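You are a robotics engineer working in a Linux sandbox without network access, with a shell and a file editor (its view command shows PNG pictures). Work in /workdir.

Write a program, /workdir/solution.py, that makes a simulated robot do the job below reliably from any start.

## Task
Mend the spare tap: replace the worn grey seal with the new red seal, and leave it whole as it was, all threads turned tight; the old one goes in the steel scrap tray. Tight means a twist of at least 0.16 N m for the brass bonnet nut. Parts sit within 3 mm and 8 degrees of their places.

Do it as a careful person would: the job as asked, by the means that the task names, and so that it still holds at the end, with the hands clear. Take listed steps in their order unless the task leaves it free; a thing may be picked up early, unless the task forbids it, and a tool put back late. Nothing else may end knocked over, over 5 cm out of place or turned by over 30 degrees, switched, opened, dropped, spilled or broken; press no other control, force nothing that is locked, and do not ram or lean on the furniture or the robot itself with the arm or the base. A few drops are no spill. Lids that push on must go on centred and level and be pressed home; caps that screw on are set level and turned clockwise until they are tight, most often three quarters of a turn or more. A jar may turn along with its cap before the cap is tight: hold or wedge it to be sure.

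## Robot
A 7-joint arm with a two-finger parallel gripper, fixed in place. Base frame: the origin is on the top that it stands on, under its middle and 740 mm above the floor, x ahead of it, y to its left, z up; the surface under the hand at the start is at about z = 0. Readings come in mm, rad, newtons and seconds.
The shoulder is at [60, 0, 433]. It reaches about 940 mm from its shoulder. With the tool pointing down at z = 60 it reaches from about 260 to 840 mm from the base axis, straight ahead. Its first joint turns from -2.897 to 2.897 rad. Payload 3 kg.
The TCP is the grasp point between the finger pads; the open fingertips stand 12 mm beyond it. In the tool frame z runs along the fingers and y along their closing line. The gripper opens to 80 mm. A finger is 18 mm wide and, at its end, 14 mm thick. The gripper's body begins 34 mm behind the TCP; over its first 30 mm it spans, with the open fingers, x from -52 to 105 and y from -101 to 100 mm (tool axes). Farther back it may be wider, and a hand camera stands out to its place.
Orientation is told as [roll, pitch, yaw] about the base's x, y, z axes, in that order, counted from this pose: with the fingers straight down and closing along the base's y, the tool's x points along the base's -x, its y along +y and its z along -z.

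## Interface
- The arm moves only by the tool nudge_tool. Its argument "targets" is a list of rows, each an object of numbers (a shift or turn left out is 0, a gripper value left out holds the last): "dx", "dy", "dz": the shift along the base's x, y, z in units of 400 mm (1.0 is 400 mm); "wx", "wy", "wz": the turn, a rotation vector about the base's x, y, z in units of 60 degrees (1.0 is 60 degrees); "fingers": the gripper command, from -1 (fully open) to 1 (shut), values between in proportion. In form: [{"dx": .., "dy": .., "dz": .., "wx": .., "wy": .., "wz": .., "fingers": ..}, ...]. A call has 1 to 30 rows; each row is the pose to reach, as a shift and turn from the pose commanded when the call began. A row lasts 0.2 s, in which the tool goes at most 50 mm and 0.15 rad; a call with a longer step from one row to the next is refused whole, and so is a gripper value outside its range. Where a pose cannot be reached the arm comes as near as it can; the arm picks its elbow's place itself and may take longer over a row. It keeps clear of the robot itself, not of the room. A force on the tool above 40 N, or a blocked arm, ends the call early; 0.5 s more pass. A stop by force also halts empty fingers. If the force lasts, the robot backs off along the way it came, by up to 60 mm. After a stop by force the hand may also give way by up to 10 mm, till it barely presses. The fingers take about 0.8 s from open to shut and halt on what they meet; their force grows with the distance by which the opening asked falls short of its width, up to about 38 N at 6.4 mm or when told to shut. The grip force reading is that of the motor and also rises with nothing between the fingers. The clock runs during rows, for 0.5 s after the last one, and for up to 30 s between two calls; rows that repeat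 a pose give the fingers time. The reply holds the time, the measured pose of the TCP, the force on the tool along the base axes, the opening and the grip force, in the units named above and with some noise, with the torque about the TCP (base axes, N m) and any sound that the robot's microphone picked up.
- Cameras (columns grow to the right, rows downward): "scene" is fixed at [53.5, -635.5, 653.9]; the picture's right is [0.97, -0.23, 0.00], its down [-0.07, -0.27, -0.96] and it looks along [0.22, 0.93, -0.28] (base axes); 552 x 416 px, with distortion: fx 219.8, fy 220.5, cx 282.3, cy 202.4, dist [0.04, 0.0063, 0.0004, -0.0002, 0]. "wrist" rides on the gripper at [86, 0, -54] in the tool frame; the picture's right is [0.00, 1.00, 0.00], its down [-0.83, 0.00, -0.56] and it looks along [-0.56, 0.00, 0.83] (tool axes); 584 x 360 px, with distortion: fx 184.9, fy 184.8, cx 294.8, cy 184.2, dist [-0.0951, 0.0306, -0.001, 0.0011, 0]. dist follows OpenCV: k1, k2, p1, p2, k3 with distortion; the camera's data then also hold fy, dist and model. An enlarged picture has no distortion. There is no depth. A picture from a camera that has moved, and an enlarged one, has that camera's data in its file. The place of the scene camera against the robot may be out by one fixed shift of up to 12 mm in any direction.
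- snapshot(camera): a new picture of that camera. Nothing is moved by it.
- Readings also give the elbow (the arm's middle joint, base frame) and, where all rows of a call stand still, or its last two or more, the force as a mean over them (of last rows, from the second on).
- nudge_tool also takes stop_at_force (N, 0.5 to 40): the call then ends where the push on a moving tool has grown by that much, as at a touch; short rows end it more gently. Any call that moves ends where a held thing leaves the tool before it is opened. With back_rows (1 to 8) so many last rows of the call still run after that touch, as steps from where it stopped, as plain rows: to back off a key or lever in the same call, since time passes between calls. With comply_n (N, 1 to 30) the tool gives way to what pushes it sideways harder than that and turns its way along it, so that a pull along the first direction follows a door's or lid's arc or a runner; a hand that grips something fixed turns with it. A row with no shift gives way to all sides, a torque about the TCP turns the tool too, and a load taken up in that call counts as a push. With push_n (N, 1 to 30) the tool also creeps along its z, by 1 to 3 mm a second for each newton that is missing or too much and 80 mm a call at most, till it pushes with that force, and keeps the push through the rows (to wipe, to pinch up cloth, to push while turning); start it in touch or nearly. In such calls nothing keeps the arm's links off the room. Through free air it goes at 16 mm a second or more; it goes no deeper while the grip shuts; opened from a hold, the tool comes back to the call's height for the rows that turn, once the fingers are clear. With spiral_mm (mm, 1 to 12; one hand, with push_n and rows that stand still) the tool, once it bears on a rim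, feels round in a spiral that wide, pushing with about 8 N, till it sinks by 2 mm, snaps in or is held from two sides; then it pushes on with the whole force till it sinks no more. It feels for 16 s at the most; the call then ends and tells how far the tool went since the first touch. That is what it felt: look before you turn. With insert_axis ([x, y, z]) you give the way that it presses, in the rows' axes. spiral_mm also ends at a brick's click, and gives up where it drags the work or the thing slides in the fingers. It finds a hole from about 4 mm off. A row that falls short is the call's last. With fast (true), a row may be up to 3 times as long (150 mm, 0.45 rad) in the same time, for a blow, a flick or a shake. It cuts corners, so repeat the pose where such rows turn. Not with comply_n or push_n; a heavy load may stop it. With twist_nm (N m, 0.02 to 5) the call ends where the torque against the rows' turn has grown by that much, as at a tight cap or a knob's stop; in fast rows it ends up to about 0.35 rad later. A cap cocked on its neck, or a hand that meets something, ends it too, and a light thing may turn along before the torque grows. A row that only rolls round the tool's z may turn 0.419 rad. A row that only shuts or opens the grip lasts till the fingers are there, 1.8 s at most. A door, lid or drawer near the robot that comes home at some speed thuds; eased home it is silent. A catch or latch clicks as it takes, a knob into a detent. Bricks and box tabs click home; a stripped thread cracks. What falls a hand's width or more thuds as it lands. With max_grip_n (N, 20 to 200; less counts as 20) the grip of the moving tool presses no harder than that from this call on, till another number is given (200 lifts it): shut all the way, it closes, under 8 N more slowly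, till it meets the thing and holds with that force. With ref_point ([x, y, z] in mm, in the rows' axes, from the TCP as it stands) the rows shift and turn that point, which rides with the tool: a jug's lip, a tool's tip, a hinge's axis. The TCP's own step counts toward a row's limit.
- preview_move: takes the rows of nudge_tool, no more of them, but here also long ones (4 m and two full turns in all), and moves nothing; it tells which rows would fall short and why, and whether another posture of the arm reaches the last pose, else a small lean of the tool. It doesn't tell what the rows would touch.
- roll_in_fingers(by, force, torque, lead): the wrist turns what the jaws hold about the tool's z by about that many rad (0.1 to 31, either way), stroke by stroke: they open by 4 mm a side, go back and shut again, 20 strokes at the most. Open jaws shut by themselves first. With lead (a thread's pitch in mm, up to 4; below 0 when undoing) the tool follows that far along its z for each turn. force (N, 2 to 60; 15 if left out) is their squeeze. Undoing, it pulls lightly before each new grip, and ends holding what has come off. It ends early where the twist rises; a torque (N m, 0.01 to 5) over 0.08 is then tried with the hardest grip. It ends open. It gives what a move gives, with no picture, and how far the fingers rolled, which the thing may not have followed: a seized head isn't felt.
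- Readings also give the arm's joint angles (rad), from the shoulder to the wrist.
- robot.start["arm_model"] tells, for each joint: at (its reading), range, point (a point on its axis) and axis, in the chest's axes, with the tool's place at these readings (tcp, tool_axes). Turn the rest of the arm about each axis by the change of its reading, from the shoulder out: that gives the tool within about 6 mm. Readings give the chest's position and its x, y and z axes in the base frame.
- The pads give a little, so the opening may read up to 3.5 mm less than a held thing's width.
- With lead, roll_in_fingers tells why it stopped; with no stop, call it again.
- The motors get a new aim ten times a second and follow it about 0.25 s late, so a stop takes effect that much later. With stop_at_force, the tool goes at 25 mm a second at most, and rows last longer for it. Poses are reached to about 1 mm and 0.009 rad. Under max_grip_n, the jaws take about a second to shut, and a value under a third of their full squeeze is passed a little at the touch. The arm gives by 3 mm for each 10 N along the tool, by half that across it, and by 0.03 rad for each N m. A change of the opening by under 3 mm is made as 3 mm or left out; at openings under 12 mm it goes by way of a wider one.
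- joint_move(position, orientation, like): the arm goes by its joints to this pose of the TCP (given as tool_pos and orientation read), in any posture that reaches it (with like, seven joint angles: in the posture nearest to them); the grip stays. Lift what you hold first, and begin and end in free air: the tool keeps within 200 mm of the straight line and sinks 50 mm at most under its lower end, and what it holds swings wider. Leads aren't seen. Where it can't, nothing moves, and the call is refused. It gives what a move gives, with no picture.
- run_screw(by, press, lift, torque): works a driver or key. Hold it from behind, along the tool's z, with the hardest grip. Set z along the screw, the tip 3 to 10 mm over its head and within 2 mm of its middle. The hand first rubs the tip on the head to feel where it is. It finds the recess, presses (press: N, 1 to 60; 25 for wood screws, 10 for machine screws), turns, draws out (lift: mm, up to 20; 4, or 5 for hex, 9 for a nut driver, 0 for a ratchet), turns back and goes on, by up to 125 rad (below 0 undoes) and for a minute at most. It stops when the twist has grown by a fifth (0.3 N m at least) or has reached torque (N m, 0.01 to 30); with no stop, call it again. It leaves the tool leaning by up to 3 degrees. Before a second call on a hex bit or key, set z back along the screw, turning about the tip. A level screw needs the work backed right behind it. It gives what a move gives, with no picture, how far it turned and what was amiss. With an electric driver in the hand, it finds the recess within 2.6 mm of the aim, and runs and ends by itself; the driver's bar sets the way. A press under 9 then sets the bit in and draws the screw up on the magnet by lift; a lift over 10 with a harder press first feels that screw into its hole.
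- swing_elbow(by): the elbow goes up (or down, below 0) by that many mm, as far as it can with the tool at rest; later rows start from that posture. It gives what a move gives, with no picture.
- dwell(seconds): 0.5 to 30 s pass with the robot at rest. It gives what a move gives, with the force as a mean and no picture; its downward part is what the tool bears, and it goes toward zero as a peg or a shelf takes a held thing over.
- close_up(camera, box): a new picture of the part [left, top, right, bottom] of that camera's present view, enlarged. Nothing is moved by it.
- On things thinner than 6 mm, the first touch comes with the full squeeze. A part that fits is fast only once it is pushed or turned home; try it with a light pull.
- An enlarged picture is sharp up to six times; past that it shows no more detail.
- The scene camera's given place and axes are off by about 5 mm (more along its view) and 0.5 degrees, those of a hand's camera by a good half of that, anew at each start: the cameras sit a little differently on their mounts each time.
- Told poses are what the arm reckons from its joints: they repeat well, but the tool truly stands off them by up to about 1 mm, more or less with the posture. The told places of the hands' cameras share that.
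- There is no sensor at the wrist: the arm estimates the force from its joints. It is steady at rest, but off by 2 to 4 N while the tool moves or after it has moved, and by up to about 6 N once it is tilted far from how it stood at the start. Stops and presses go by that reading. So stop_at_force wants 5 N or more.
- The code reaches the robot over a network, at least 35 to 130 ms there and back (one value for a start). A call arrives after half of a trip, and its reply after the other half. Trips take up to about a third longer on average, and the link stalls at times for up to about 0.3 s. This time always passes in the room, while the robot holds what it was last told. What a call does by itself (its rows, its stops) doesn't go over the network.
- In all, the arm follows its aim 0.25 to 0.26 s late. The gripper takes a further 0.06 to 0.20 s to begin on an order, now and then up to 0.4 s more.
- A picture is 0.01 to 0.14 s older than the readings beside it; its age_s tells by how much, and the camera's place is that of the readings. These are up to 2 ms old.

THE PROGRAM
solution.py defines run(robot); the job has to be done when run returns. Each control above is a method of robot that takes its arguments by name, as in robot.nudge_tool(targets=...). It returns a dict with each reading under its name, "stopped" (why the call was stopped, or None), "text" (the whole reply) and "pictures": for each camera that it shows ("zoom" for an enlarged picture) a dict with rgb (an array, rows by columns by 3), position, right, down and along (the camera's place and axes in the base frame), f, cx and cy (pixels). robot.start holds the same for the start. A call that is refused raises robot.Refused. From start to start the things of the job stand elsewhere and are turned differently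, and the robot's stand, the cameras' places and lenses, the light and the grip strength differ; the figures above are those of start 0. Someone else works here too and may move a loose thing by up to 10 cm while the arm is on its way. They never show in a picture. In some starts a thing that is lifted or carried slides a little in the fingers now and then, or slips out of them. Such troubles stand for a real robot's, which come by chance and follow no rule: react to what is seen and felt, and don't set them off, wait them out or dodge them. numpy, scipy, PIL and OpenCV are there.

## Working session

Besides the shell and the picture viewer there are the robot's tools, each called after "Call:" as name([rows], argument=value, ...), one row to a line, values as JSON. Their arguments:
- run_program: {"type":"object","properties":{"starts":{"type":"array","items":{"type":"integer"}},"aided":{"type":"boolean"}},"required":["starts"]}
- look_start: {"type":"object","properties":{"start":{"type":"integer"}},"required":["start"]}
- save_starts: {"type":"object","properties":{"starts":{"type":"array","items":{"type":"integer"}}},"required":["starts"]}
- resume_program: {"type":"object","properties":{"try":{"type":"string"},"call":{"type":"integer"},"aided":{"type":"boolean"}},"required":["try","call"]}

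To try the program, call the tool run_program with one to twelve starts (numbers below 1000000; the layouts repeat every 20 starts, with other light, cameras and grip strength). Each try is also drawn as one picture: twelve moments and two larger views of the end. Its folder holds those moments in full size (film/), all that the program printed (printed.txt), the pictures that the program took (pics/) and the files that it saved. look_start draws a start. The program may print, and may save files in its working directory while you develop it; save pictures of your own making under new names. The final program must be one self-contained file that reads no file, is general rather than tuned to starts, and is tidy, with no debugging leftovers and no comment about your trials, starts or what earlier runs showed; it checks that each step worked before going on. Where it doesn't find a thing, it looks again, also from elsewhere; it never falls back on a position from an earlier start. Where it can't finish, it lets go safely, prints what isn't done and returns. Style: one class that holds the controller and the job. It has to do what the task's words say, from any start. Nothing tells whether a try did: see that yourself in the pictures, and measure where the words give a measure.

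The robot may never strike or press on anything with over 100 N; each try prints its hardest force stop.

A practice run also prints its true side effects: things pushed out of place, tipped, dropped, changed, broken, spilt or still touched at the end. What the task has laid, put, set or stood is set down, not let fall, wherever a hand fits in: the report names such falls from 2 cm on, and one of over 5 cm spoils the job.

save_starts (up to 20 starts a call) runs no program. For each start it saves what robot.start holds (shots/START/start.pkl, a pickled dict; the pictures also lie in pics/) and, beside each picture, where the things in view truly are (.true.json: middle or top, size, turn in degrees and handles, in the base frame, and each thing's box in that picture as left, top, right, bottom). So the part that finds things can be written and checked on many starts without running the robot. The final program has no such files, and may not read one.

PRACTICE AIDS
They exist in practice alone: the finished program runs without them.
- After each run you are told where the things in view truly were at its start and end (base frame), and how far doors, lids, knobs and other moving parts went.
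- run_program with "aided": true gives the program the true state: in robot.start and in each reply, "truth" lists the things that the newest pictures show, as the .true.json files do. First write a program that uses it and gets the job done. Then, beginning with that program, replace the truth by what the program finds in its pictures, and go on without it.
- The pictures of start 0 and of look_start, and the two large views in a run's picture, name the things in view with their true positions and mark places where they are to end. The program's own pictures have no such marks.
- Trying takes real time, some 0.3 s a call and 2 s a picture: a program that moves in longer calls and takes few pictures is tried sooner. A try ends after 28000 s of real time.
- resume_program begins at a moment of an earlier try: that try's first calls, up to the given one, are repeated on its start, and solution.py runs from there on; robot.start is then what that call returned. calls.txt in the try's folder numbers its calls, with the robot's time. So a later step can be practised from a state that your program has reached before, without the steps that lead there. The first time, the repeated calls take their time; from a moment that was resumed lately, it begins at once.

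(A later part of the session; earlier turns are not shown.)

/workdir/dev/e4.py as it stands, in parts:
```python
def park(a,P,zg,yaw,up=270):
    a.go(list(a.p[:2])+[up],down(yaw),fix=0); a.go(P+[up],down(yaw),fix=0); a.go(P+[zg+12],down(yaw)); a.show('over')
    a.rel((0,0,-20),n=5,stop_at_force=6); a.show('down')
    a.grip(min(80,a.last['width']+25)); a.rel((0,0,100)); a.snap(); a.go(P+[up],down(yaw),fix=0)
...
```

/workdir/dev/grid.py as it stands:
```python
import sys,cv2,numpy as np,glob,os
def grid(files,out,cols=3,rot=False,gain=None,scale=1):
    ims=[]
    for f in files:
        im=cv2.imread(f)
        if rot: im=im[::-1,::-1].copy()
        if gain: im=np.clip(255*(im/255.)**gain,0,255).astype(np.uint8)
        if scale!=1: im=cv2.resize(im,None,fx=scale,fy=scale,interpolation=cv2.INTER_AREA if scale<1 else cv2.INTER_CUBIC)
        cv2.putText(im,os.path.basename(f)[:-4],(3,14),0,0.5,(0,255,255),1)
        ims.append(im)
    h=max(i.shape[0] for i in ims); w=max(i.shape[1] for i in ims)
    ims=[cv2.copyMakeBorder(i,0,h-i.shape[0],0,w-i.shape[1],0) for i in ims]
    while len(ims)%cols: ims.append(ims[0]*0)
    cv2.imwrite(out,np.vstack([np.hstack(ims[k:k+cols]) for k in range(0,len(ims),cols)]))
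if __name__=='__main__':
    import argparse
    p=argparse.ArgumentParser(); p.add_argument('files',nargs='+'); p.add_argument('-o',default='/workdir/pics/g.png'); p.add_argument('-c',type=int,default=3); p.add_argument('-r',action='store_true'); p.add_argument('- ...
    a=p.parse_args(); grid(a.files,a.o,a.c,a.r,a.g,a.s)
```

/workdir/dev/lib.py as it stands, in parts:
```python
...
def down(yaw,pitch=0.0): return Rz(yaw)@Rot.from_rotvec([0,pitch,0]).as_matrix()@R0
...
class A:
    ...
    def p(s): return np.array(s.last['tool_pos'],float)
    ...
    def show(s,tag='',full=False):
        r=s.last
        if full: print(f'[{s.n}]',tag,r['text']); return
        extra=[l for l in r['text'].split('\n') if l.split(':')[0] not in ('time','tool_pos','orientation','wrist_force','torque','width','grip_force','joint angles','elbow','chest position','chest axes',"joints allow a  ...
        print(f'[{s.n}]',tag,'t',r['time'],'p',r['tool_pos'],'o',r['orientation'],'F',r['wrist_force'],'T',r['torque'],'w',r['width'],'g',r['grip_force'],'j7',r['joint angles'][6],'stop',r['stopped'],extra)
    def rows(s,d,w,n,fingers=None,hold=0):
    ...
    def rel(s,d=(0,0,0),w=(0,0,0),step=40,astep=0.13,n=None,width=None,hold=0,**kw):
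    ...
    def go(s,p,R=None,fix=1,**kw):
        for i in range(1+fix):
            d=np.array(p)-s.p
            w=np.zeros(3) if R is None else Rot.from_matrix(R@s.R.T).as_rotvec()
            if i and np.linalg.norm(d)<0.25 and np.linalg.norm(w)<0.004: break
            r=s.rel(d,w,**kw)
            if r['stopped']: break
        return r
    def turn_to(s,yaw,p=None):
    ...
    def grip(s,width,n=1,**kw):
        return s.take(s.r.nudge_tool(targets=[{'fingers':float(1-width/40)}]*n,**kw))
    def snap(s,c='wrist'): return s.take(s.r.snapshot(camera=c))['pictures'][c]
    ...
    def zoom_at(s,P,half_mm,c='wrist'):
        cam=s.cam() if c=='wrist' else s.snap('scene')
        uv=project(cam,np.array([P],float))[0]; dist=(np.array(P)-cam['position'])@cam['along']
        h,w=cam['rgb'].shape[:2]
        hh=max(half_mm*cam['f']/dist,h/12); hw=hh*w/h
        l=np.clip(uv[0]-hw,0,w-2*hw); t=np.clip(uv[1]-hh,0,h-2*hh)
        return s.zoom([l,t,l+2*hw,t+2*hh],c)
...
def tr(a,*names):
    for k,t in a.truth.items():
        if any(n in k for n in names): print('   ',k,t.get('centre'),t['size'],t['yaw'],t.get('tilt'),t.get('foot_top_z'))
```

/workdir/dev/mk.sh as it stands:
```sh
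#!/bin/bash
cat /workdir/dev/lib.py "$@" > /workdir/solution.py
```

Call:
run_program(starts=[20], aided=true)

```text
start 20: the program ran to its end; ended at 165 s after 69 calls; force stops 0; side effects: tr bonnet is still touched; picture: runs/007_start20/film.png
truly, at the start (base frame, mm): new red seal middle [391.0, 67.0, 5.0], turned 91.0 degrees; black tap handle middle [579.0, 76.0, 163.0], turned -70.0 degrees; black shroud middle [550.0, 65.0, 109.0], turned -70.0 degrees; scrap top [517.0, -45.0, 4.0], turned 71.0 degrees; leaflet middle [442.0, 249.0, 133.0], turned 0.0 degrees
truly, at the end (base frame, mm): new red seal middle [391.0, 67.0, 5.0], turned 91.0 degrees; blue tap cartridge middle [548.0, 64.0, 134.0], turned -70.0 degrees; black tap handle middle [468.0, -158.0, 12.0], turned -69.0 degrees; brass bonnet nut middle [550.0, 65.0, 121.0], turned 35.0 degrees; black shroud middle [559.0, -170.0, 41.0], turned -69.0 degrees; scrap top [517.0, -45.0, 4.0], turned 71.0 degrees; steel scrap tray middle [517.0, -45.0, 11.0], turned 71.0 degrees; leaflet middle [442.0, 249.0, 133.0], turned 0.0 degrees
, 0.522] F [-1.4, 1.2, 0.6] T [-0.29, -0.05, -0.2] w 44.5 g 36.5 j7 -0.518 stop None ['mean force: [-1.38, 1.18, 0.6]']
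[54] twist t 60.5 p [549.5, 64.5, 135.5] o [-0.002, -0.004, 0.557] F [-0.8, 0.7, 1.0] T [-0.18, 0.06, -0.24] w 44.5 g 37.3 j7 -0.545 stop None ['mean force: [-0.89, 0.71, 1.13]']
[55] twist t 61.7 p [549.5, 64.5, 135.5] o [-0.002, -0.003, 0.586] F [-1.2, 0.9, -0.1] T [-0.21, -0.03, -0.17] w 44.5 g 36.8 j7 -0.569 stop None ['mean force: [-1.27, 0.55, 0.09]']
[56] twist t 63.5 p [549.8, 64.4, 135.6] o [-0.002, -0.004, 0.989] F [-0.6, 0.1, 0.7] T [-0.14, -0.04, 0.07] w 44.5 g 36.9 j7 -0.892 stop None ['mean force: [-0.33, -0.26, 0.66]']
[57] twist t 65.2 p [550.1, 64.3, 135.7] o [-0.002, -0.001, 1.391] F [-0.9, 0.1, 1.0] T [-0.09, -0.08, 0.18] w 44.5 g 37.0 j7 -1.215 stop None ['mean force: [-0.73, -0.19, 0.91]']
[58] twist t 67.0 p [550.4, 64.2, 135.9] o [-0.004, -0.002, 1.789] F [1.9, -1.6, -0.8] T [0.04, -0.08, 0.03] w 44.5 g 37.2 j7 -1.534 stop None ['mean force: [2.01, -1.5, -0.7]']
[59] twist t 68.8 p [550.7, 64.3, 136.0] o [-0.004, 0.0, 2.194] F [2.6, -1.9, 1.3] T [-0.08, 0.22, 0.01] w 44.5 g 36.9 j7 -1.878 stop None ['mean force: [2.39, -1.78, 1.35]']
    brass bonnet nut [550.0, 65.0, 111.0] [45.0, 45.0, 62.0] 36.0 0 [80.0, 142.0]
[64] roll t 99.5 p [550.5, 65.3, 137.2] o [0.002, -0.003, -2.791] F [0.7, -0.3, -0.9] T [-0.11, 0.06, -0.04] w 67.3 g 0.0 j7 -2.885 stop None ['mean force: [0.75, -0.27, -0.79]', 'fingers rolled: -6.283', 'strokes: 3']
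    blue tap cartridge [548.0, 64.0, 134.0] [28.0, 32.0, 66.0] -70.0 0 [101.0, 167.0]
    brass bonnet nut [550.0, 65.0, 113.0] [45.0, 45.0, 62.0] 35.0 0 [82.0, 144.0]
[66] roll t 133.6 p [549.9, 64.7, 138.0] o [0.007, -0.002, -2.789] F [-0.5, 0.8, -0.9] T [-0.18, -0.01, 0.01] w 67.3 g 0.0 j7 -2.829 stop None ['mean force: [-0.52, 0.74, -0.96]', 'fingers rolled: -6.283', 'strokes: 3']
    blue tap cartridge [548.0, 64.0, 134.0] [28.0, 32.0, 66.0] -70.0 0 [101.0, 167.0]
    brass bonnet nut [550.0, 65.0, 115.0] [45.0, 45.0, 62.0] 35.0 0 [84.0, 146.0]
[68] roll t 165.3 p [549.9, 65.5, 142.9] o [0.01, 0.007, -2.782] F [-0.4, -0.6, -2.8] T [-0.05, -0.11, -0.11] w 44.2 g 29.1 j7 -2.812 stop it has come off its thread and is still held ['fingers rolled: -6.283', 'strokes: 3', 'stopped: it has come off its thread and is still held']
    blue tap cartridge [548.0, 64.0, 134.0] [28.0, 32.0, 66.0] -70.0 0 [101.0, 167.0]
    brass bonnet nut [550.0, 65.0, 121.0] [45.0, 45.0, 62.0] 35.0 1 [89.0, 152.0]
```

```bash
cd /workdir; head -26 runs/007_start20/printed.txt | cut -c1-200; ls runs/007_start20/pics/*.png | xargs -n1 basename | tr '\n' ' '; python3 dev/grid.py $(ls runs/007_start20/pics/*.png | tail -n +6) -g 0.7 -c 4 -s 0.8
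```

```text
[7] pulled t 9.4 p [549.7, 65.2, 193.6] o [0.005, 0.003, 0.346] F [-0.6, -0.1, -1.5] T [0.05, -0.08, -0.04] w 36.0 g 37.6 j7 -0.293 stop None []
    black tap handle [579.0, 76.0, 193.0] [36.0, 98.0, 24.0] -70.0 4 [178.0, 209.0]
[12] over t 15.3 p [440.5, -169.8, 24.6] o [0.002, 0.004, 0.347] F [-0.7, 1.4, -1.2] T [-0.24, -0.02, 0.05] w 36.0 g 36.6 j7 -1.246 stop None []
[13] down t 16.9 p [440.4, -169.7, 13.3] o [0.0, 0.004, 0.347] F [-0.8, -0.8, 1.9] T [0.01, -0.03, 0.15] w 36.0 g 36.9 j7 -1.246 stop stopped in row 5: the force on the tool changed by as much as was 
    black tap handle [468.0, -158.0, 12.0] [36.0, 98.0, 24.0] -69.0 0 [0.0, 24.0]
[23] pulled t 30.5 p [549.7, 65.5, 152.2] o [0.007, -0.002, 0.349] F [1.0, 0.2, -1.4] T [-0.08, 0.06, -0.12] w 53.0 g 37.0 j7 -0.367 stop None ['heard: pop']
[24]  t 32.6 p [549.9, 64.8, 262.0] o [0.004, 0.001, 0.349] F [-0.6, -0.3, -1.5] T [0.06, -0.01, -0.06] w 53.0 g 37.2 j7 -0.257 stop None []
[30] over t 37.8 p [559.6, -169.7, 80.4] o [0.0, 0.009, 0.356] F [-0.8, 0.2, -1.8] T [-0.05, -0.07, 0.11] w 53.0 g 37.2 j7 -0.974 stop None []
[31] down t 39.3 p [559.2, -169.5, 69.8] o [0.0, 0.009, 0.356] F [0.3, 0.3, 0.1] T [-0.04, 0.03, 0.05] w 53.0 g 37.2 j7 -0.979 stop stopped in row 4: the force on the tool changed by as much as was as
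    black shroud [559.0, -170.0, 41.0] [53.0, 53.0, 83.0] -69.0 0 [0.0, 83.0]
[46]  t 50.6 p [549.5, 64.6, 135.5] o [0.0, -0.004, 0.349] F [-0.2, 0.5, -0.2] T [-0.18, -0.04, 0.02] w 78.2 g 0.1 j7 -0.377 stop None []
[47] grip t 52.4 p [549.4, 64.7, 135.5] o [0.0, -0.004, 0.349] F [-0.3, 0.2, -0.2] T [-0.15, -0.05, 0.02] w 44.5 g 36.5 j7 -0.377 stop None ['mean force: [-0.31, 0.38, -0.28]']
[48] twist t 53.5 p [549.4, 64.6, 135.5] o [0.0, -0.004, 0.375] F [0.0, 2.3, -0.4] T [-0.26, 0.0, -0.22] w 44.5 g 36.7 j7 -0.398 stop None ['mean force: [-0.21, 2.26, -0.4]']
[49] twist t 54.7 p [549.4, 64.6, 135.5] o [0.0, -0.004, 0.398] F [-0.8, 1.8, -0.1] T [-0.24, -0.09, -0.25] w 44.5 g 37.4 j7 -0.417 stop None ['mean force: [-0.79, 1.96, -0.11]']
[50] twist t 55.9 p [549.5, 64.6, 135.5] o [0.0, -0.003, 0.431] F [0.0, 2.7, -0.7] T [-0.33, -0.03, -0.21] w 44.5 g 37.2 j7 -0.445 stop None ['mean force: [-0.02, 2.47, -0.8]']
[51] twist t 57.0 p [549.5, 64.6, 135.5] o [0.0, -0.003, 0.466] F [-0.9, 0.2, 0.1] T [-0.21, -0.05, -0.23] w 44.5 g 37.3 j7 -0.471 stop None ['mean force: [-0.78, 0.23, -0.03]']
[52] twist t 58.2 p [549.5, 64.5, 135.5] o [-0.002, -0.003, 0.49] F [-0.7, 1.0, 0.1] T [-0.3, 0.05, -0.21] w 44.5 g 36.9 j7 -0.492 stop None ['mean force: [-0.62, 0.89, 0.08]']
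[53] twist t 59.4 p [549.5, 64.5, 135.5] o [-0.002, -0.003, 0.522] F [-1.4, 1.2, 0.6] T [-0.29, -0.05, -0.2] w 44.5 g 36.5 j7 -0.518 stop None ['mean force: [-1.38, 1.18, 0.6]']
[54] twist t 60.5 p [549.5, 64.5, 135.5] o [-0.002, -0.004, 0.557] F [-0.8, 0.7, 1.0] T [-0.18, 0.06, -0.24] w 44.5 g 37.3 j7 -0.545 stop None ['mean force: [-0.89, 0.71, 1.13]']
[55] twist t 61.7 p [549.5, 64.5, 135.5] o [-0.002, -0.003, 0.586] F [-1.2, 0.9, -0.1] T [-0.21, -0.03, -0.17] w 44.5 g 36.8 j7 -0.569 stop None ['mean force: [-1.27, 0.55, 0.09]']
[56] twist t 63.5 p [549.8, 64.4, 135.6] o [-0.002, -0.004, 0.989] F [-0.6, 0.1, 0.7] T [-0.14, -0.04, 0.07] w 44.5 g 36.9 j7 -0.892 stop None ['mean force: [-0.33, -0.26, 0.66]']
[57] twist t 65.2 p [550.1, 64.3, 135.7] o [-0.002, -0.001, 1.391] F [-0.9, 0.1, 1.0] T [-0.09, -0.08, 0.18] w 44.5 g 37.0 j7 -1.215 stop None ['mean force: [-0.73, -0.19, 0.91]']
[58] twist t 67.0 p [550.4, 64.2, 135.9] o [-0.004, -0.002, 1.789] F [1.9, -1.6, -0.8] T [0.04, -0.08, 0.03] w 44.5 g 37.2 j7 -1.534 stop None ['mean force: [2.01, -1.5, -0.7]']
[59] twist t 68.8 p [550.7, 64.3, 136.0] o [-0.004, 0.0, 2.194] F [2.6, -1.9, 1.3] T [-0.08, 0.22, 0.01] w 44.5 g 36.9 j7 -1.878 stop None ['mean force: [2.39, -1.78, 1.35]']
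    brass bonnet nut [550.0, 65.0, 111.0] [45.0, 45.0, 62.0] 36.0 0 [80.0, 142.0]
[64] roll t 99.5 p [550.5, 65.3, 137.2] o [0.002, -0.003, -2.791] F [0.7, -0.3, -0.9] T [-0.11, 0.06, -0.04] w 67.3 g 0.0 j7 -2.885 stop None ['mean force: [0.75, -0.27, -0.79]', 'fingers rolled: -6.2
000_scene.png 000_wrist.png 009_wrist.png 019_wrist.png 030_wrist.png 031_zoom.png 041_wrist.png 048_wrist.png 049_zoom.png 050_scene.png 051_zoom.png 054_wrist.png 071_wrist.png 078_wrist.png 081_wrist.png 084_wrist.png 
```

View /workdir/pics/g.png

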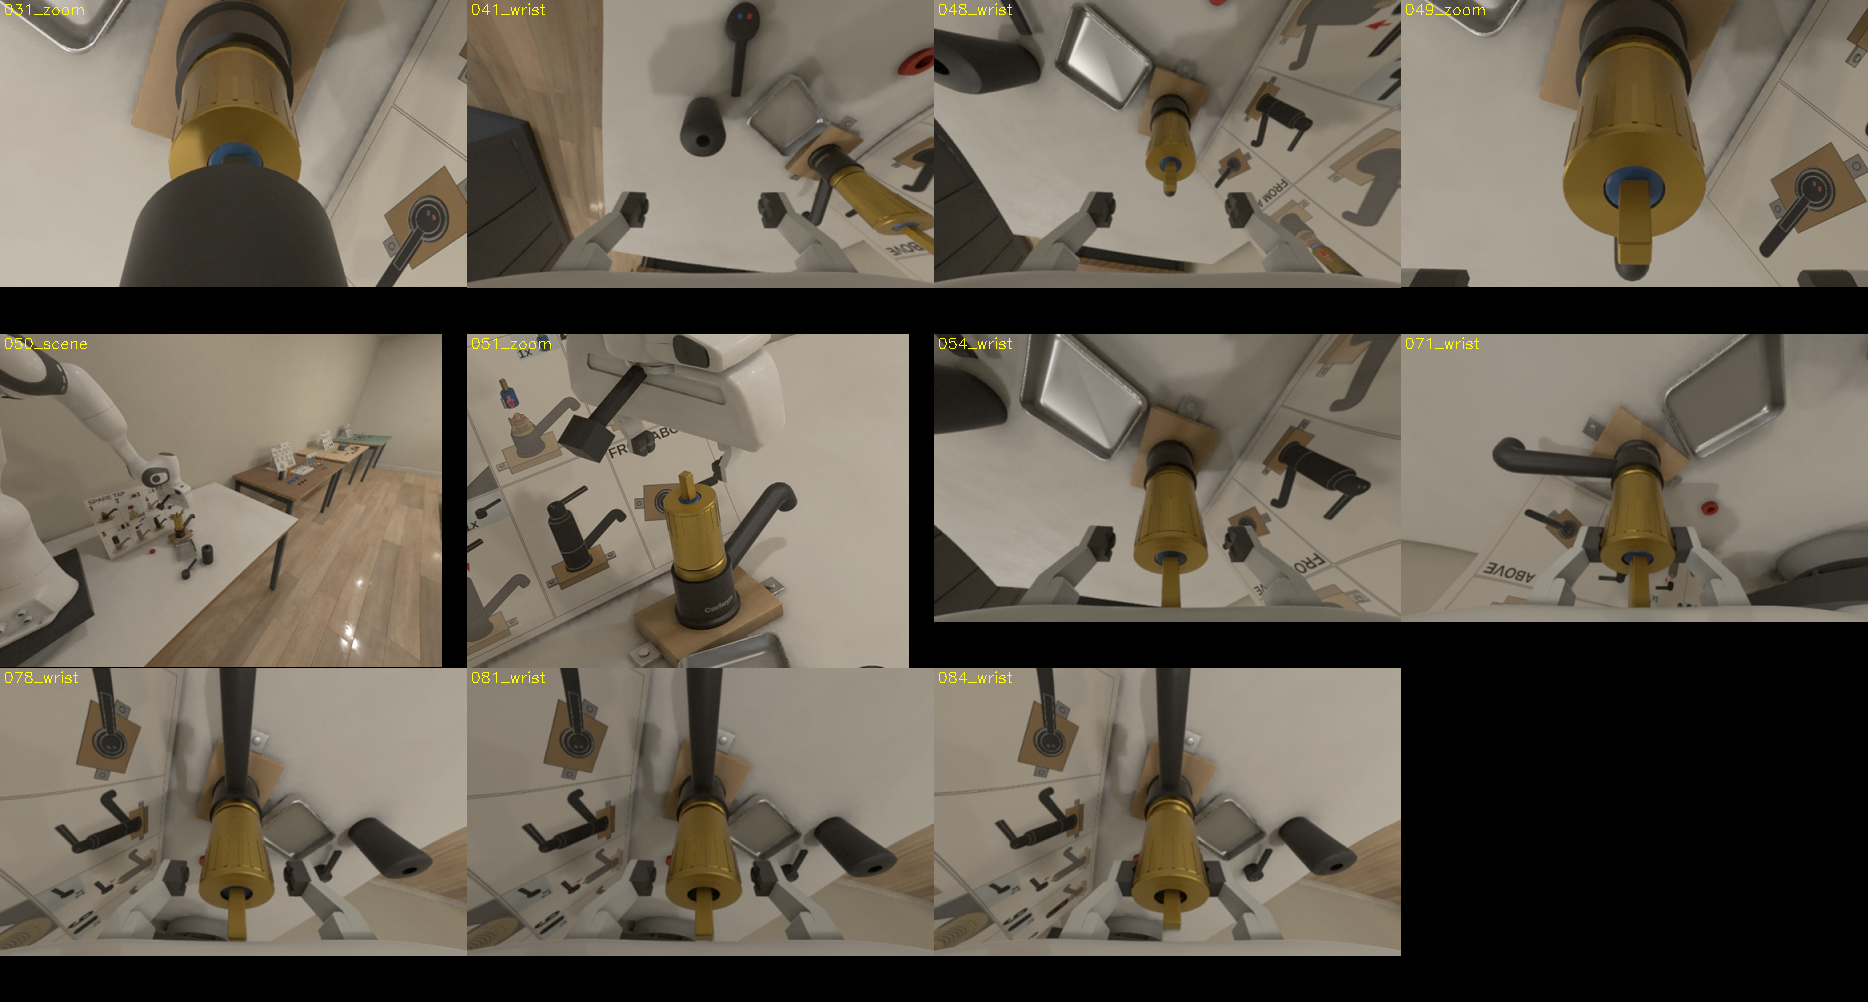

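```bash
cd /workdir; sed -n '/^def park/,/^def run/p' dev/e4.py | head -n -1 >> dev/lib.py; cat > dev/e5.py <<'EOF'
def run(robot):
    a=A(robot); a.snap(); a.show()
    x,y=550,65; yaw=np.radians(20)
    a.grip(0)
    a.rel((0,0,100),step=15); a.show(); a.snap(); a.zoom_at([x,y,110],40)
    if a.last['width']<20: return
    a.turn_to(yaw,[x,y,270])
    park(a,[380,-70],56,yaw); tr(a,'nut')
    for k,dyaw in enumerate((0,1.57,-1.0)):
        a.turn_to(yaw+dyaw,[x,y,270]); a.go([x,y,185],down(yaw+dyaw),width=80); a.snap(); a.zoom_at([x,y,115],35)
    a.zoom_at([x,y,120],70,'scene')
    tr(a,'nut','cart','seal')
    a.turn_to(yaw,[x,y,185]); a.go([x,y,134],down(yaw),step=20); a.snap(); a.zoom_at([x,y,100],25)
    a.grip(0); a.show('grip')
    for i in range(8):
        a.rel((0,0,2),hold=2); a.show('pull')
    a.zoom_at([x,y,100],25)
    a.rel((0,0,20),step=10); a.snap(); a.zoom_at([x,y,100],25);a.zoom_at([x,y,120],70,'scene')
    tr(a,'nut','cart','seal')
    if a.last['width']<20: return
    park(a,[340,-160],33,yaw); tr(a,'cart')
    for k,dyaw in enumerate((0,1.57)):
        a.turn_to(yaw+dyaw,[x,y,270]); a.go([x,y,135],down(yaw+dyaw),width=80); a.snap(); a.zoom_at([x,y,95],20)
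    tr(a,'nut','cart','seal')
EOF
dev/mk.sh dev/e5.py
```

```text
(no output)
```

Call:
resume_program(try="007_start20", call=69, aided=true)

```text
start 20: the program ran to its end; ended at 249 s after 85 calls; force stops 0; side effects: none; picture: runs/008_start20/film.png
truly, at the start (base frame, mm): new red seal middle [391.0, 67.0, 5.0], turned 91.0 degrees; black tap handle middle [579.0, 76.0, 163.0], turned -70.0 degrees; black shroud middle [550.0, 65.0, 109.0], turned -70.0 degrees; scrap top [517.0, -45.0, 4.0], turned 71.0 degrees; leaflet middle [442.0, 249.0, 133.0], turned 0.0 degrees
truly, at the end (base frame, mm): new red seal middle [391.0, 67.0, 5.0], turned 91.0 degrees; blue tap cartridge middle [337.0, -160.0, 33.0], turned -70.0 degrees; black tap handle middle [468.0, -158.0, 12.0], turned -69.0 degrees; brass bonnet nut middle [380.0, -70.0, 31.0], turned -146.0 degrees; black shroud middle [559.0, -170.0, 41.0], turned -69.0 degrees; worn grey seal middle [550.0, 65.0, 97.0], turned -70.0 degrees; scrap top [517.0, -45.0, 4.0], turned 71.0 degrees; steel scrap tray middle [517.0, -45.0, 11.0], turned 71.0 degrees; leaflet middle [442.0, 249.0, 133.0], turned 0.0 degrees
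0.006, 0.002, 0.349] F [0.2, 0.8, -3.5] T [-0.16, -0.06, -0.07] w 26.5 g 36.8 j7 0.255 stop None ['mean force: [0.33, 0.73, -3.46]']
[51] pull t 217.1 p [550.4, 64.9, 139.9] o [0.006, 0.002, 0.349] F [0.5, 1.2, -1.9] T [-0.28, -0.03, -0.08] w 26.5 g 36.8 j7 0.251 stop None ['mean force: [0.34, 1.23, -1.83]']
[52] pull t 218.3 p [550.4, 64.8, 142.0] o [0.006, 0.002, 0.349] F [-0.6, 1.2, -2.1] T [-0.3, -0.09, -0.09] w 26.5 g 37.2 j7 0.246 stop None ['mean force: [-0.69, 1.27, -1.95]']
[53] pull t 219.4 p [550.4, 65.1, 144.0] o [0.006, 0.002, 0.349] F [0.6, 0.9, -2.6] T [-0.27, 0.0, -0.05] w 26.5 g 36.7 j7 0.243 stop None ['mean force: [0.62, 0.99, -2.61]']
[54] pull t 220.6 p [550.4, 65.1, 145.9] o [0.006, 0.002, 0.349] F [-0.3, 1.0, -1.6] T [-0.31, -0.04, -0.09] w 26.5 g 36.8 j7 0.239 stop None ['mean force: [-0.23, 0.89, -1.6]']
[55] pull t 221.8 p [550.4, 65.3, 148.1] o [0.006, 0.002, 0.349] F [0.7, -0.3, -2.6] T [-0.14, -0.04, -0.09] w 26.5 g 37.0 j7 0.234 stop None ['mean force: [0.65, -0.2, -2.65]']
[56] pull t 222.9 p [550.5, 64.8, 150.1] o [0.006, 0.002, 0.349] F [0.2, 1.9, -2.4] T [-0.42, -0.05, -0.16] w 26.5 g 36.6 j7 0.23 stop None ['mean force: [0.37, 1.83, -2.42]']
    new red seal [391.0, 67.0, 5.0] [28.0, 27.0, 9.0] 91.0 0 [0.0, 9.0]
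    blue tap cartridge [547.0, 64.0, 170.0] [28.0, 32.0, 66.0] -70.0 0 [137.0, 203.0]
    brass bonnet nut [380.0, -70.0, 31.0] [45.0, 45.0, 62.0] -146.0 0 [0.0, 62.0]
    worn grey seal [550.0, 65.0, 97.0] [28.0, 27.0, 9.0] -70.0 0 [92.0, 101.0]
[66] over t 230.3 p [339.6, -159.3, 45.2] o [-0.003, 0.009, 0.349] F [0.1, -0.9, -0.7] T [-0.07, 0.09, 0.13] w 26.5 g 37.0 j7 -0.209 stop None []
[67] down t 231.8 p [339.9, -159.9, 33.4] o [-0.003, 0.009, 0.349] F [-0.7, 0.0, 2.3] T [-0.09, 0.01, 0.08] w 26.5 g 37.1 j7 -0.211 stop stopped in row 5: the force on the tool changed by as much as was asked; the commanded pose now lies on the row's line, as far along as the tool got ["stopped in row 5: the force on the tool changed by as much as was asked; the commanded pose now lies on the row's line, as far along as the tool got"]
    blue tap cartridge [337.0, -160.0, 33.0] [28.0, 32.0, 66.0] -70.0 0 [0.0, 66.0]
    new red seal [391.0, 67.0, 5.0] [28.0, 27.0, 9.0] 91.0 0 [0.0, 9.0]
    blue tap cartridge [337.0, -160.0, 33.0] [28.0, 32.0, 66.0] -70.0 0 [0.0, 66.0]
    brass bonnet nut [380.0, -70.0, 31.0] [45.0, 45.0, 62.0] -146.0 0 [0.0, 62.0]
    worn grey seal [550.0, 65.0, 97.0] [28.0, 27.0, 9.0] -70.0 0 [92.0, 101.0]
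```

```bash
cd /workdir; sed -i "s/extra=\[l for l in r\['text'\].split('\\\\n') if l.split/extra=[l for l in r['text'].split('\\\\n') if not l.startswith('stopped') and l.split/; s/'stop',r\['stopped'\]/'stop',str(r['stopped'])[:60]/" dev/lib.py; head -14 runs/008_start20/printed.txt | cut -c1-200; python3 dev/grid.py $(ls runs/008_start20/pics/*zoom.png | tail -n 10) -g 0.7 -c 3
```

```text
[1]  t 165.4 p [550.2, 65.3, 142.9] o [0.01, 0.007, -2.782] F [-0.4, -0.5, -2.7] T [-0.06, -0.11, -0.1] w 44.2 g 29.5 j7 -2.812 stop None ['taken']
[3]  t 168.2 p [549.4, 65.5, 242.9] o [0.01, 0.007, -2.782] F [-1.4, -1.5, -2.5] T [0.05, -0.13, 0.05] w 44.2 g 36.4 j7 -3.065 stop None []
[12] over t 180.8 p [380.2, -70.0, 67.8] o [0.005, 0.004, 0.351] F [-0.6, 0.5, -2.1] T [-0.07, -0.06, 0.14] w 44.2 g 36.5 j7 -0.063 stop None []
[13] down t 182.4 p [379.8, -70.6, 53.5] o [0.006, 0.004, 0.349] F [0.2, 1.4, -1.7] T [-0.18, -0.04, 0.07] w 44.2 g 37.1 j7 -0.065 stop stopped in row 5: the force on the tool changed by as much as wa
    brass bonnet nut [380.0, -70.0, 31.0] [45.0, 45.0, 62.0] -146.0 0 [0.0, 62.0]
    new red seal [391.0, 67.0, 5.0] [28.0, 27.0, 9.0] 91.0 0 [0.0, 9.0]
    blue tap cartridge [548.0, 64.0, 134.0] [28.0, 32.0, 66.0] -70.0 0 [101.0, 167.0]
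    brass bonnet nut [380.0, -70.0, 31.0] [45.0, 45.0, 62.0] -146.0 0 [0.0, 62.0]
    worn grey seal [550.0, 65.0, 97.0] [28.0, 27.0, 9.0] -70.0 0 [92.0, 101.0]
[48] grip t 213.6 p [550.6, 64.7, 134.7] o [0.006, 0.002, 0.349] F [-0.5, 1.0, -0.1] T [-0.15, -0.19, 0.05] w 26.5 g 37.0 j7 0.262 stop None ['mean force: [-0.55, 0.66, -0.19]']
[49] pull t 214.8 p [550.6, 65.0, 136.1] o [0.006, 0.002, 0.349] F [0.6, -0.2, -1.8] T [-0.06, -0.1, -0.05] w 26.5 g 37.1 j7 0.258 stop None ['mean force: [0.63, -0.12, -2.04]']
[50] pull t 215.9 p [550.3, 65.1, 138.1] o [0.006, 0.002, 0.349] F [0.2, 0.8, -3.5] T [-0.16, -0.06, -0.07] w 26.5 g 36.8 j7 0.255 stop None ['mean force: [0.33, 0.73, -3.46]']
[51] pull t 217.1 p [550.4, 64.9, 139.9] o [0.006, 0.002, 0.349] F [0.5, 1.2, -1.9] T [-0.28, -0.03, -0.08] w 26.5 g 36.8 j7 0.251 stop None ['mean force: [0.34, 1.23, -1.83]']
[52] pull t 218.3 p [550.4, 64.8, 142.0] o [0.006, 0.002, 0.349] F [-0.6, 1.2, -2.1] T [-0.3, -0.09, -0.09] w 26.5 g 37.2 j7 0.246 stop None ['mean force: [-0.69, 1.27, -1.95]']
```

View /workdir/pics/g.png

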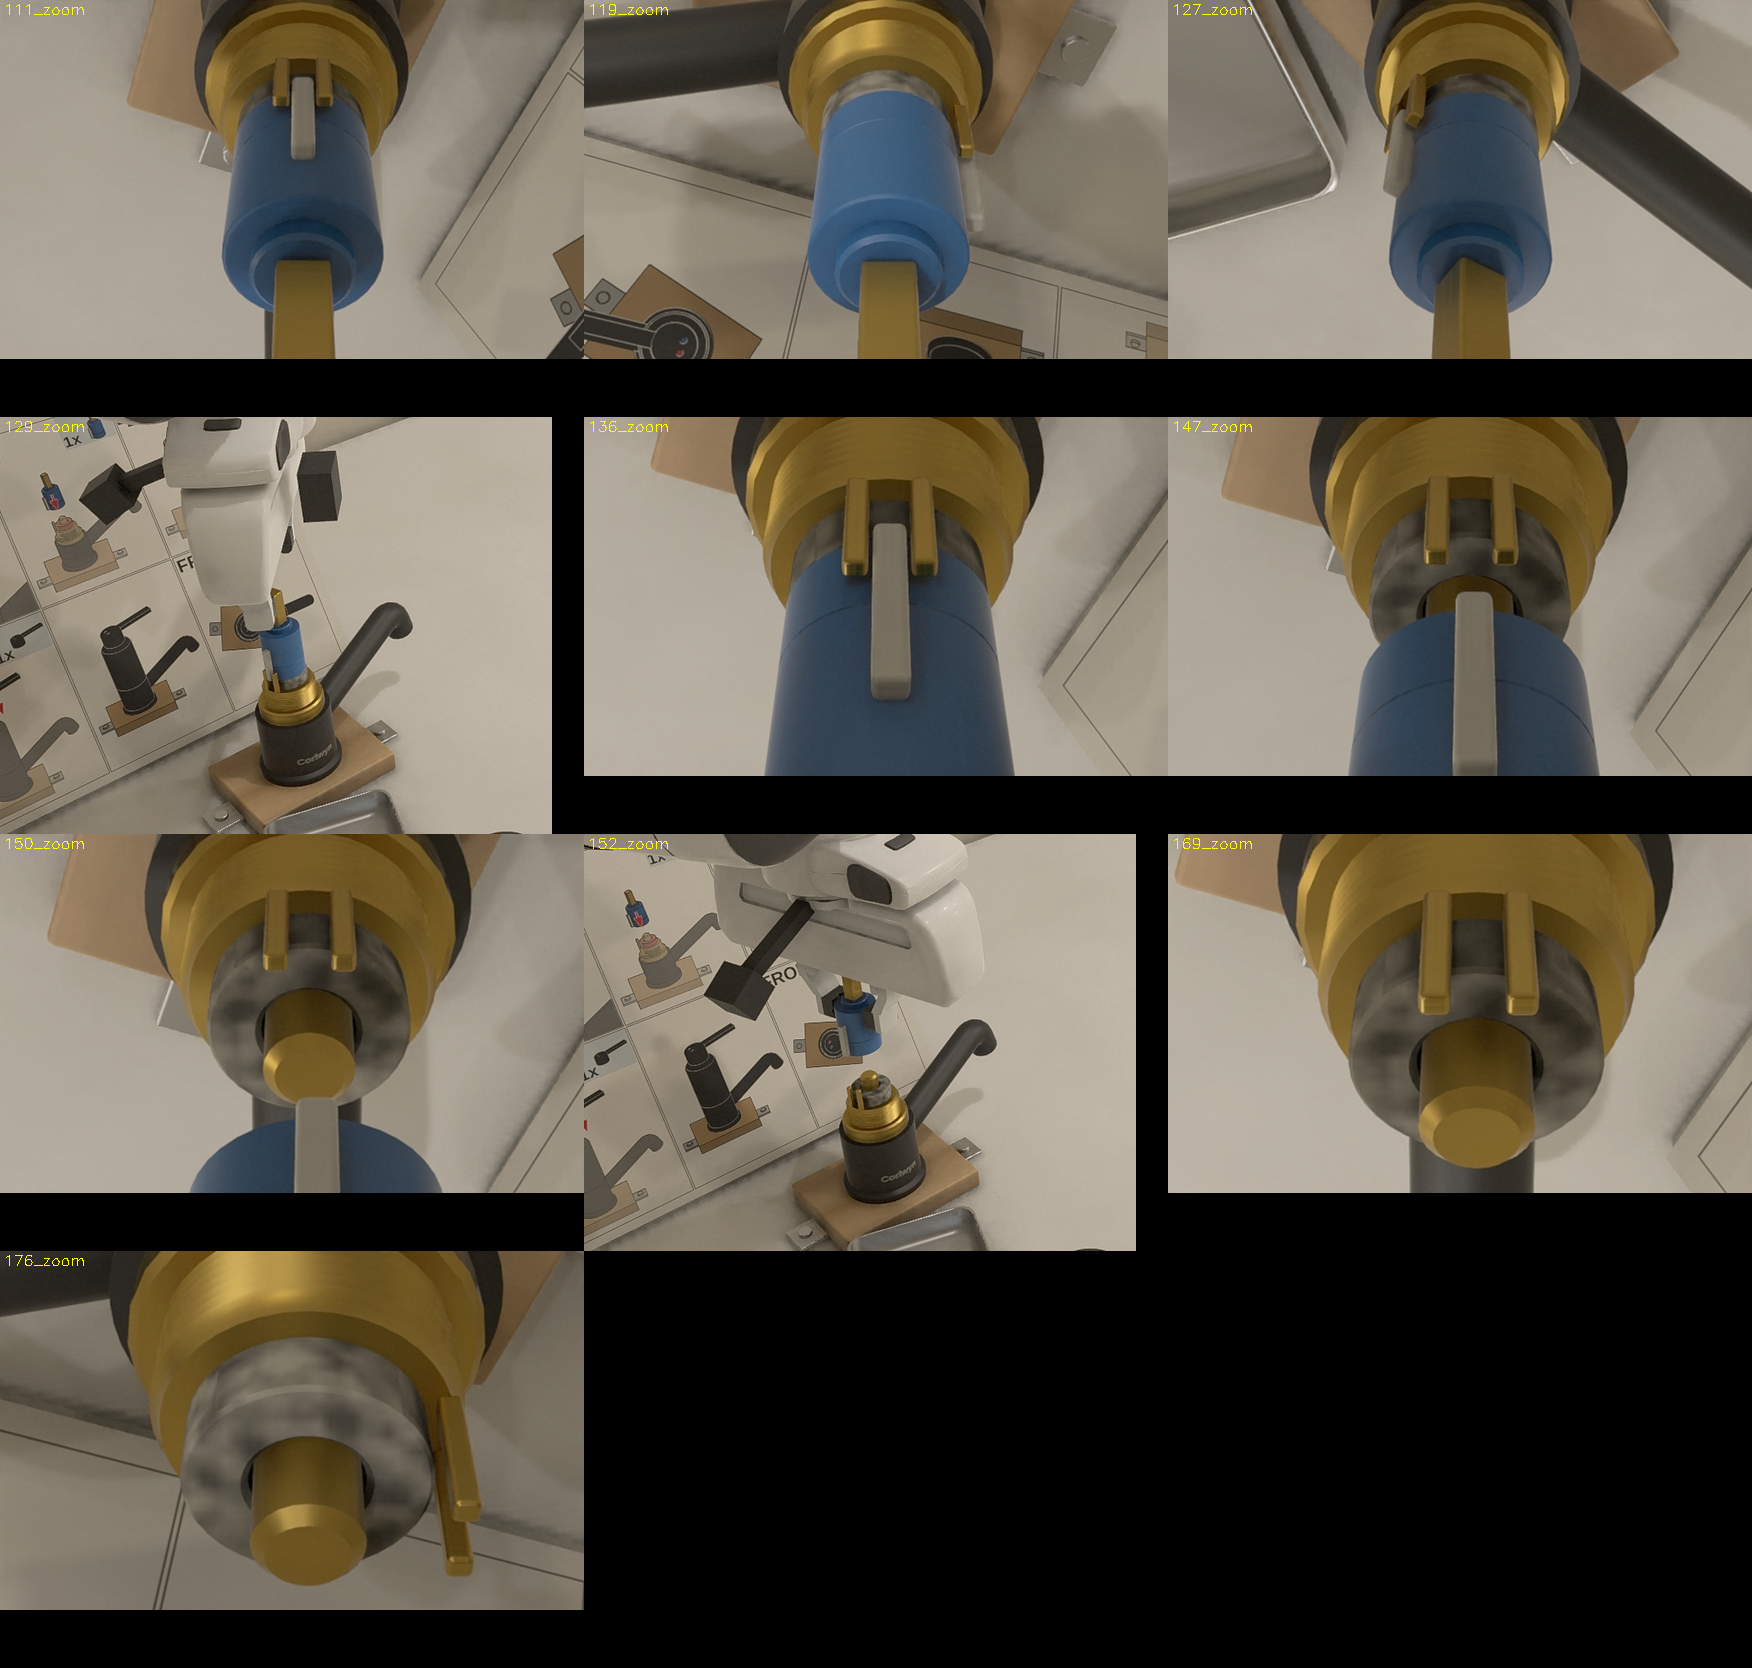

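```bash
cd /workdir; tail -1 runs/008_start20/calls.txt; cat > dev/e6.py <<'EOF'
def run(robot):
    a=A(robot); a.snap(); a.show()
    x,y=550,65; yaw=np.radians(20)
    a.turn_to(yaw,[x,y,135]); a.grip(45); a.go([x,y,110],down(yaw),step=10)
    a.rel((0,0,-10),n=10,stop_at_force=6); a.show('touch')
    a.go([x,y,a.p[2]+1.2],down(yaw)); a.show()
    a.grip(0,max_grip_n=20); a.show('grip'); a.zoom_at([x,y,97],25)
    for i in range(6):
        a.rel((0,0,2),hold=2); a.show('pull')
    a.rel((0,0,30),step=10); a.show(); a.zoom_at(a.p-[0,0,8],25); tr(a,'seal')
    a.go([x,y,200],down(yaw),fix=0); a.go([517,-45,200],down(yaw),fix=0); a.go([517,-45,25],down(yaw))
    a.rel((0,0,-15),n=10,stop_at_force=6); a.show('down'); a.grip(40); a.rel((0,0,60)); a.snap(); tr(a,'seal')
    a.go([517,-45,200],down(yaw),fix=0); a.go([391,67,200],down(yaw),fix=0); a.go([391,67,60],down(yaw),width=50); a.zoom_at([391,67,5],25)
    a.go([391,67,18],down(yaw)); a.rel((0,0,-10),n=10,stop_at_force=6); a.show('touch')
    a.go([391,67,a.p[2]+1.0],down(yaw)); a.grip(0,max_grip_n=20); a.show('grip')
    a.rel((0,0,30),step=10); a.show(); a.zoom_at(a.p-[0,0,8],25); tr(a,'seal')
    a.go([391,67,200],down(yaw),fix=0); a.go([x,y,200],down(yaw),fix=0); a.go([x,y,130],down(yaw)); a.zoom_at([x,y,110],25);tr(a,'seal')
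    for i in range(14):
        a.rel((0,0,-2),hold=2); a.show('push')
        if a.last['wrist_force'][2]>8: break
    a.zoom_at([x,y,97],25); a.grip(45); a.rel((0,0,30)); a.zoom_at([x,y,97],25);tr(a,'seal')
    a.go([x,y,200],down(yaw),fix=0); a.go([339.7,-159.7,200],down(yaw),fix=0); a.go([339.7,-159.7,90],down(yaw),width=60); a.zoom_at([340,-160,30],40)
    a.go([339.7,-159.7,33.5],down(yaw),step=20); a.grip(0,max_grip_n=200); a.show('grip')
    a.go([339.7,-159.7,200],down(yaw),fix=0); a.go([x,y,200],down(yaw),fix=0); a.go([x,y,150],down(yaw)); a.zoom_at([x,y,110],25);tr(a,'cart')
    for i in range(14):
        a.rel((0,0,-2),hold=2); a.show('push')
        if a.last['wrist_force'][2]>12: break
    a.zoom_at([x,y,97],25); a.grip(45); a.rel((0,0,45)); a.zoom_at([x,y,117],35);tr(a,'seal','cart')
EOF
dev/mk.sh dev/e6.py
```

```text
154 248.9 s close_up
```

Call:
resume_program(try="008_start20", call=154, aided=true)

```text
start 20: the program ran to its end; ended at 343 s after 87 calls; force stops 1, the hardest at 72 N; side effects: none; picture: runs/009_start20/film.png
truly, at the start (base frame, mm): new red seal middle [391.0, 67.0, 5.0], turned 91.0 degrees; black tap handle middle [579.0, 76.0, 163.0], turned -70.0 degrees; black shroud middle [550.0, 65.0, 109.0], turned -70.0 degrees; scrap top [517.0, -45.0, 4.0], turned 71.0 degrees; leaflet middle [442.0, 249.0, 133.0], turned 0.0 degrees
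truly, at the end (base frame, mm): new red seal middle [551.0, 65.0, 113.0], turned 92.0 degrees; blue tap cartridge middle [526.0, -7.0, 17.0], turned 87.0 degrees; black tap handle middle [468.0, -158.0, 12.0], turned -69.0 degrees; brass bonnet nut middle [380.0, -70.0, 31.0], turned -146.0 degrees; black shroud middle [559.0, -170.0, 41.0], turned -69.0 degrees; worn grey seal middle [517.0, -45.0, 9.0], turned -74.0 degrees; scrap top [517.0, -45.0, 4.0], turned 71.0 degrees; steel scrap tray middle [517.0, -45.0, 11.0], turned 71.0 degrees; leaflet middle [442.0, 249.0, 133.0], turned 0.0 degrees
one ['mean force: [0.8, -0.6, 0.96]', 'stops so far: 1, the hardest at 72 N']
[74] push t 330.0 p [456.4, -31.4, 173.2] o [-0.009, -0.026, 0.358] F [0.4, 0.1, 0.8] T [-0.13, 0.26, 0.07] w 26.5 g 36.3 j7 1.993 stop None ['mean force: [0.39, 0.09, 0.95]', 'stops so far: 1, the hardest at 72 N']
[75] push t 331.1 p [456.4, -31.1, 170.9] o [-0.009, -0.026, 0.356] F [0.2, 0.3, -0.1] T [-0.23, 0.19, 0.16] w 26.5 g 36.1 j7 1.988 stop None ['mean force: [0.03, 0.48, -0.15]', 'stops so far: 1, the hardest at 72 N']
[76] push t 332.3 p [456.5, -31.4, 169.1] o [-0.009, -0.026, 0.356] F [-0.7, 0.2, -0.4] T [-0.21, 0.01, 0.17] w 26.5 g 36.7 j7 1.983 stop None ['mean force: [-0.68, 0.2, -0.41]', 'stops so far: 1, the hardest at 72 N']
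[77] push t 333.5 p [456.3, -31.8, 167.2] o [-0.009, -0.026, 0.358] F [-0.7, -0.6, 0.2] T [-0.14, 0.06, 0.12] w 26.5 g 36.7 j7 1.932 stop None ['mean force: [-0.81, -0.49, -0.08]', 'stops so far: 1, the hardest at 72 N']
[78] push t 334.6 p [456.2, -31.9, 165.2] o [-0.009, -0.026, 0.356] F [-0.4, 1.1, -0.2] T [-0.29, 0.07, 0.07] w 26.5 g 36.8 j7 1.927 stop None ['mean force: [-0.48, 1.1, -0.35]', 'stops so far: 1, the hardest at 72 N']
[79] push t 335.8 p [456.2, -31.8, 163.0] o [-0.009, -0.026, 0.356] F [-1.5, -1.1, -0.2] T [-0.03, -0.07, 0.2] w 26.5 g 36.9 j7 1.922 stop None ['mean force: [-1.5, -0.82, -0.41]', 'stops so far: 1, the hardest at 72 N']
[80] push t 337.0 p [456.4, -31.6, 161.4] o [-0.009, -0.026, 0.356] F [-0.8, -0.3, 0.1] T [-0.09, 0.0, 0.21] w 26.5 g 36.7 j7 1.918 stop None ['mean force: [-0.97, -0.2, 0.03]', 'stops so far: 1, the hardest at 72 N']
[81] push t 338.1 p [456.3, -31.7, 159.4] o [-0.009, -0.026, 0.356] F [0.5, 1.2, -0.3] T [-0.21, 0.13, 0.24] w 26.5 g 37.2 j7 1.913 stop None ['mean force: [0.53, 1.16, -0.31]', 'stops so far: 1, the hardest at 72 N']
[82] push t 339.3 p [456.4, -31.6, 156.9] o [-0.009, -0.026, 0.356] F [1.1, 0.4, -0.9] T [-0.17, 0.22, 0.22] w 26.5 g 37.0 j7 1.908 stop None ['mean force: [1.09, 0.35, -0.89]', 'stops so far: 1, the hardest at 72 N']
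[83] push t 340.5 p [456.3, -31.5, 155.3] o [-0.009, -0.026, 0.358] F [0.4, 0.2, 0.0] T [-0.14, 0.1, 0.24] w 26.5 g 36.5 j7 1.902 stop None ['mean force: [0.52, 0.19, -0.06]', 'stops so far: 1, the hardest at 72 N']
    new red seal [551.0, 65.0, 113.0] [28.0, 27.0, 9.0] 92.0 0 [109.0, 118.0]
    blue tap cartridge [526.0, -7.0, 17.0] [28.0, 32.0, 66.0] 87.0 90 [-2.0, 36.0]
    worn grey seal [517.0, -45.0, 9.0] [28.0, 27.0, 9.0] -74.0 0 [4.0, 13.0]
```

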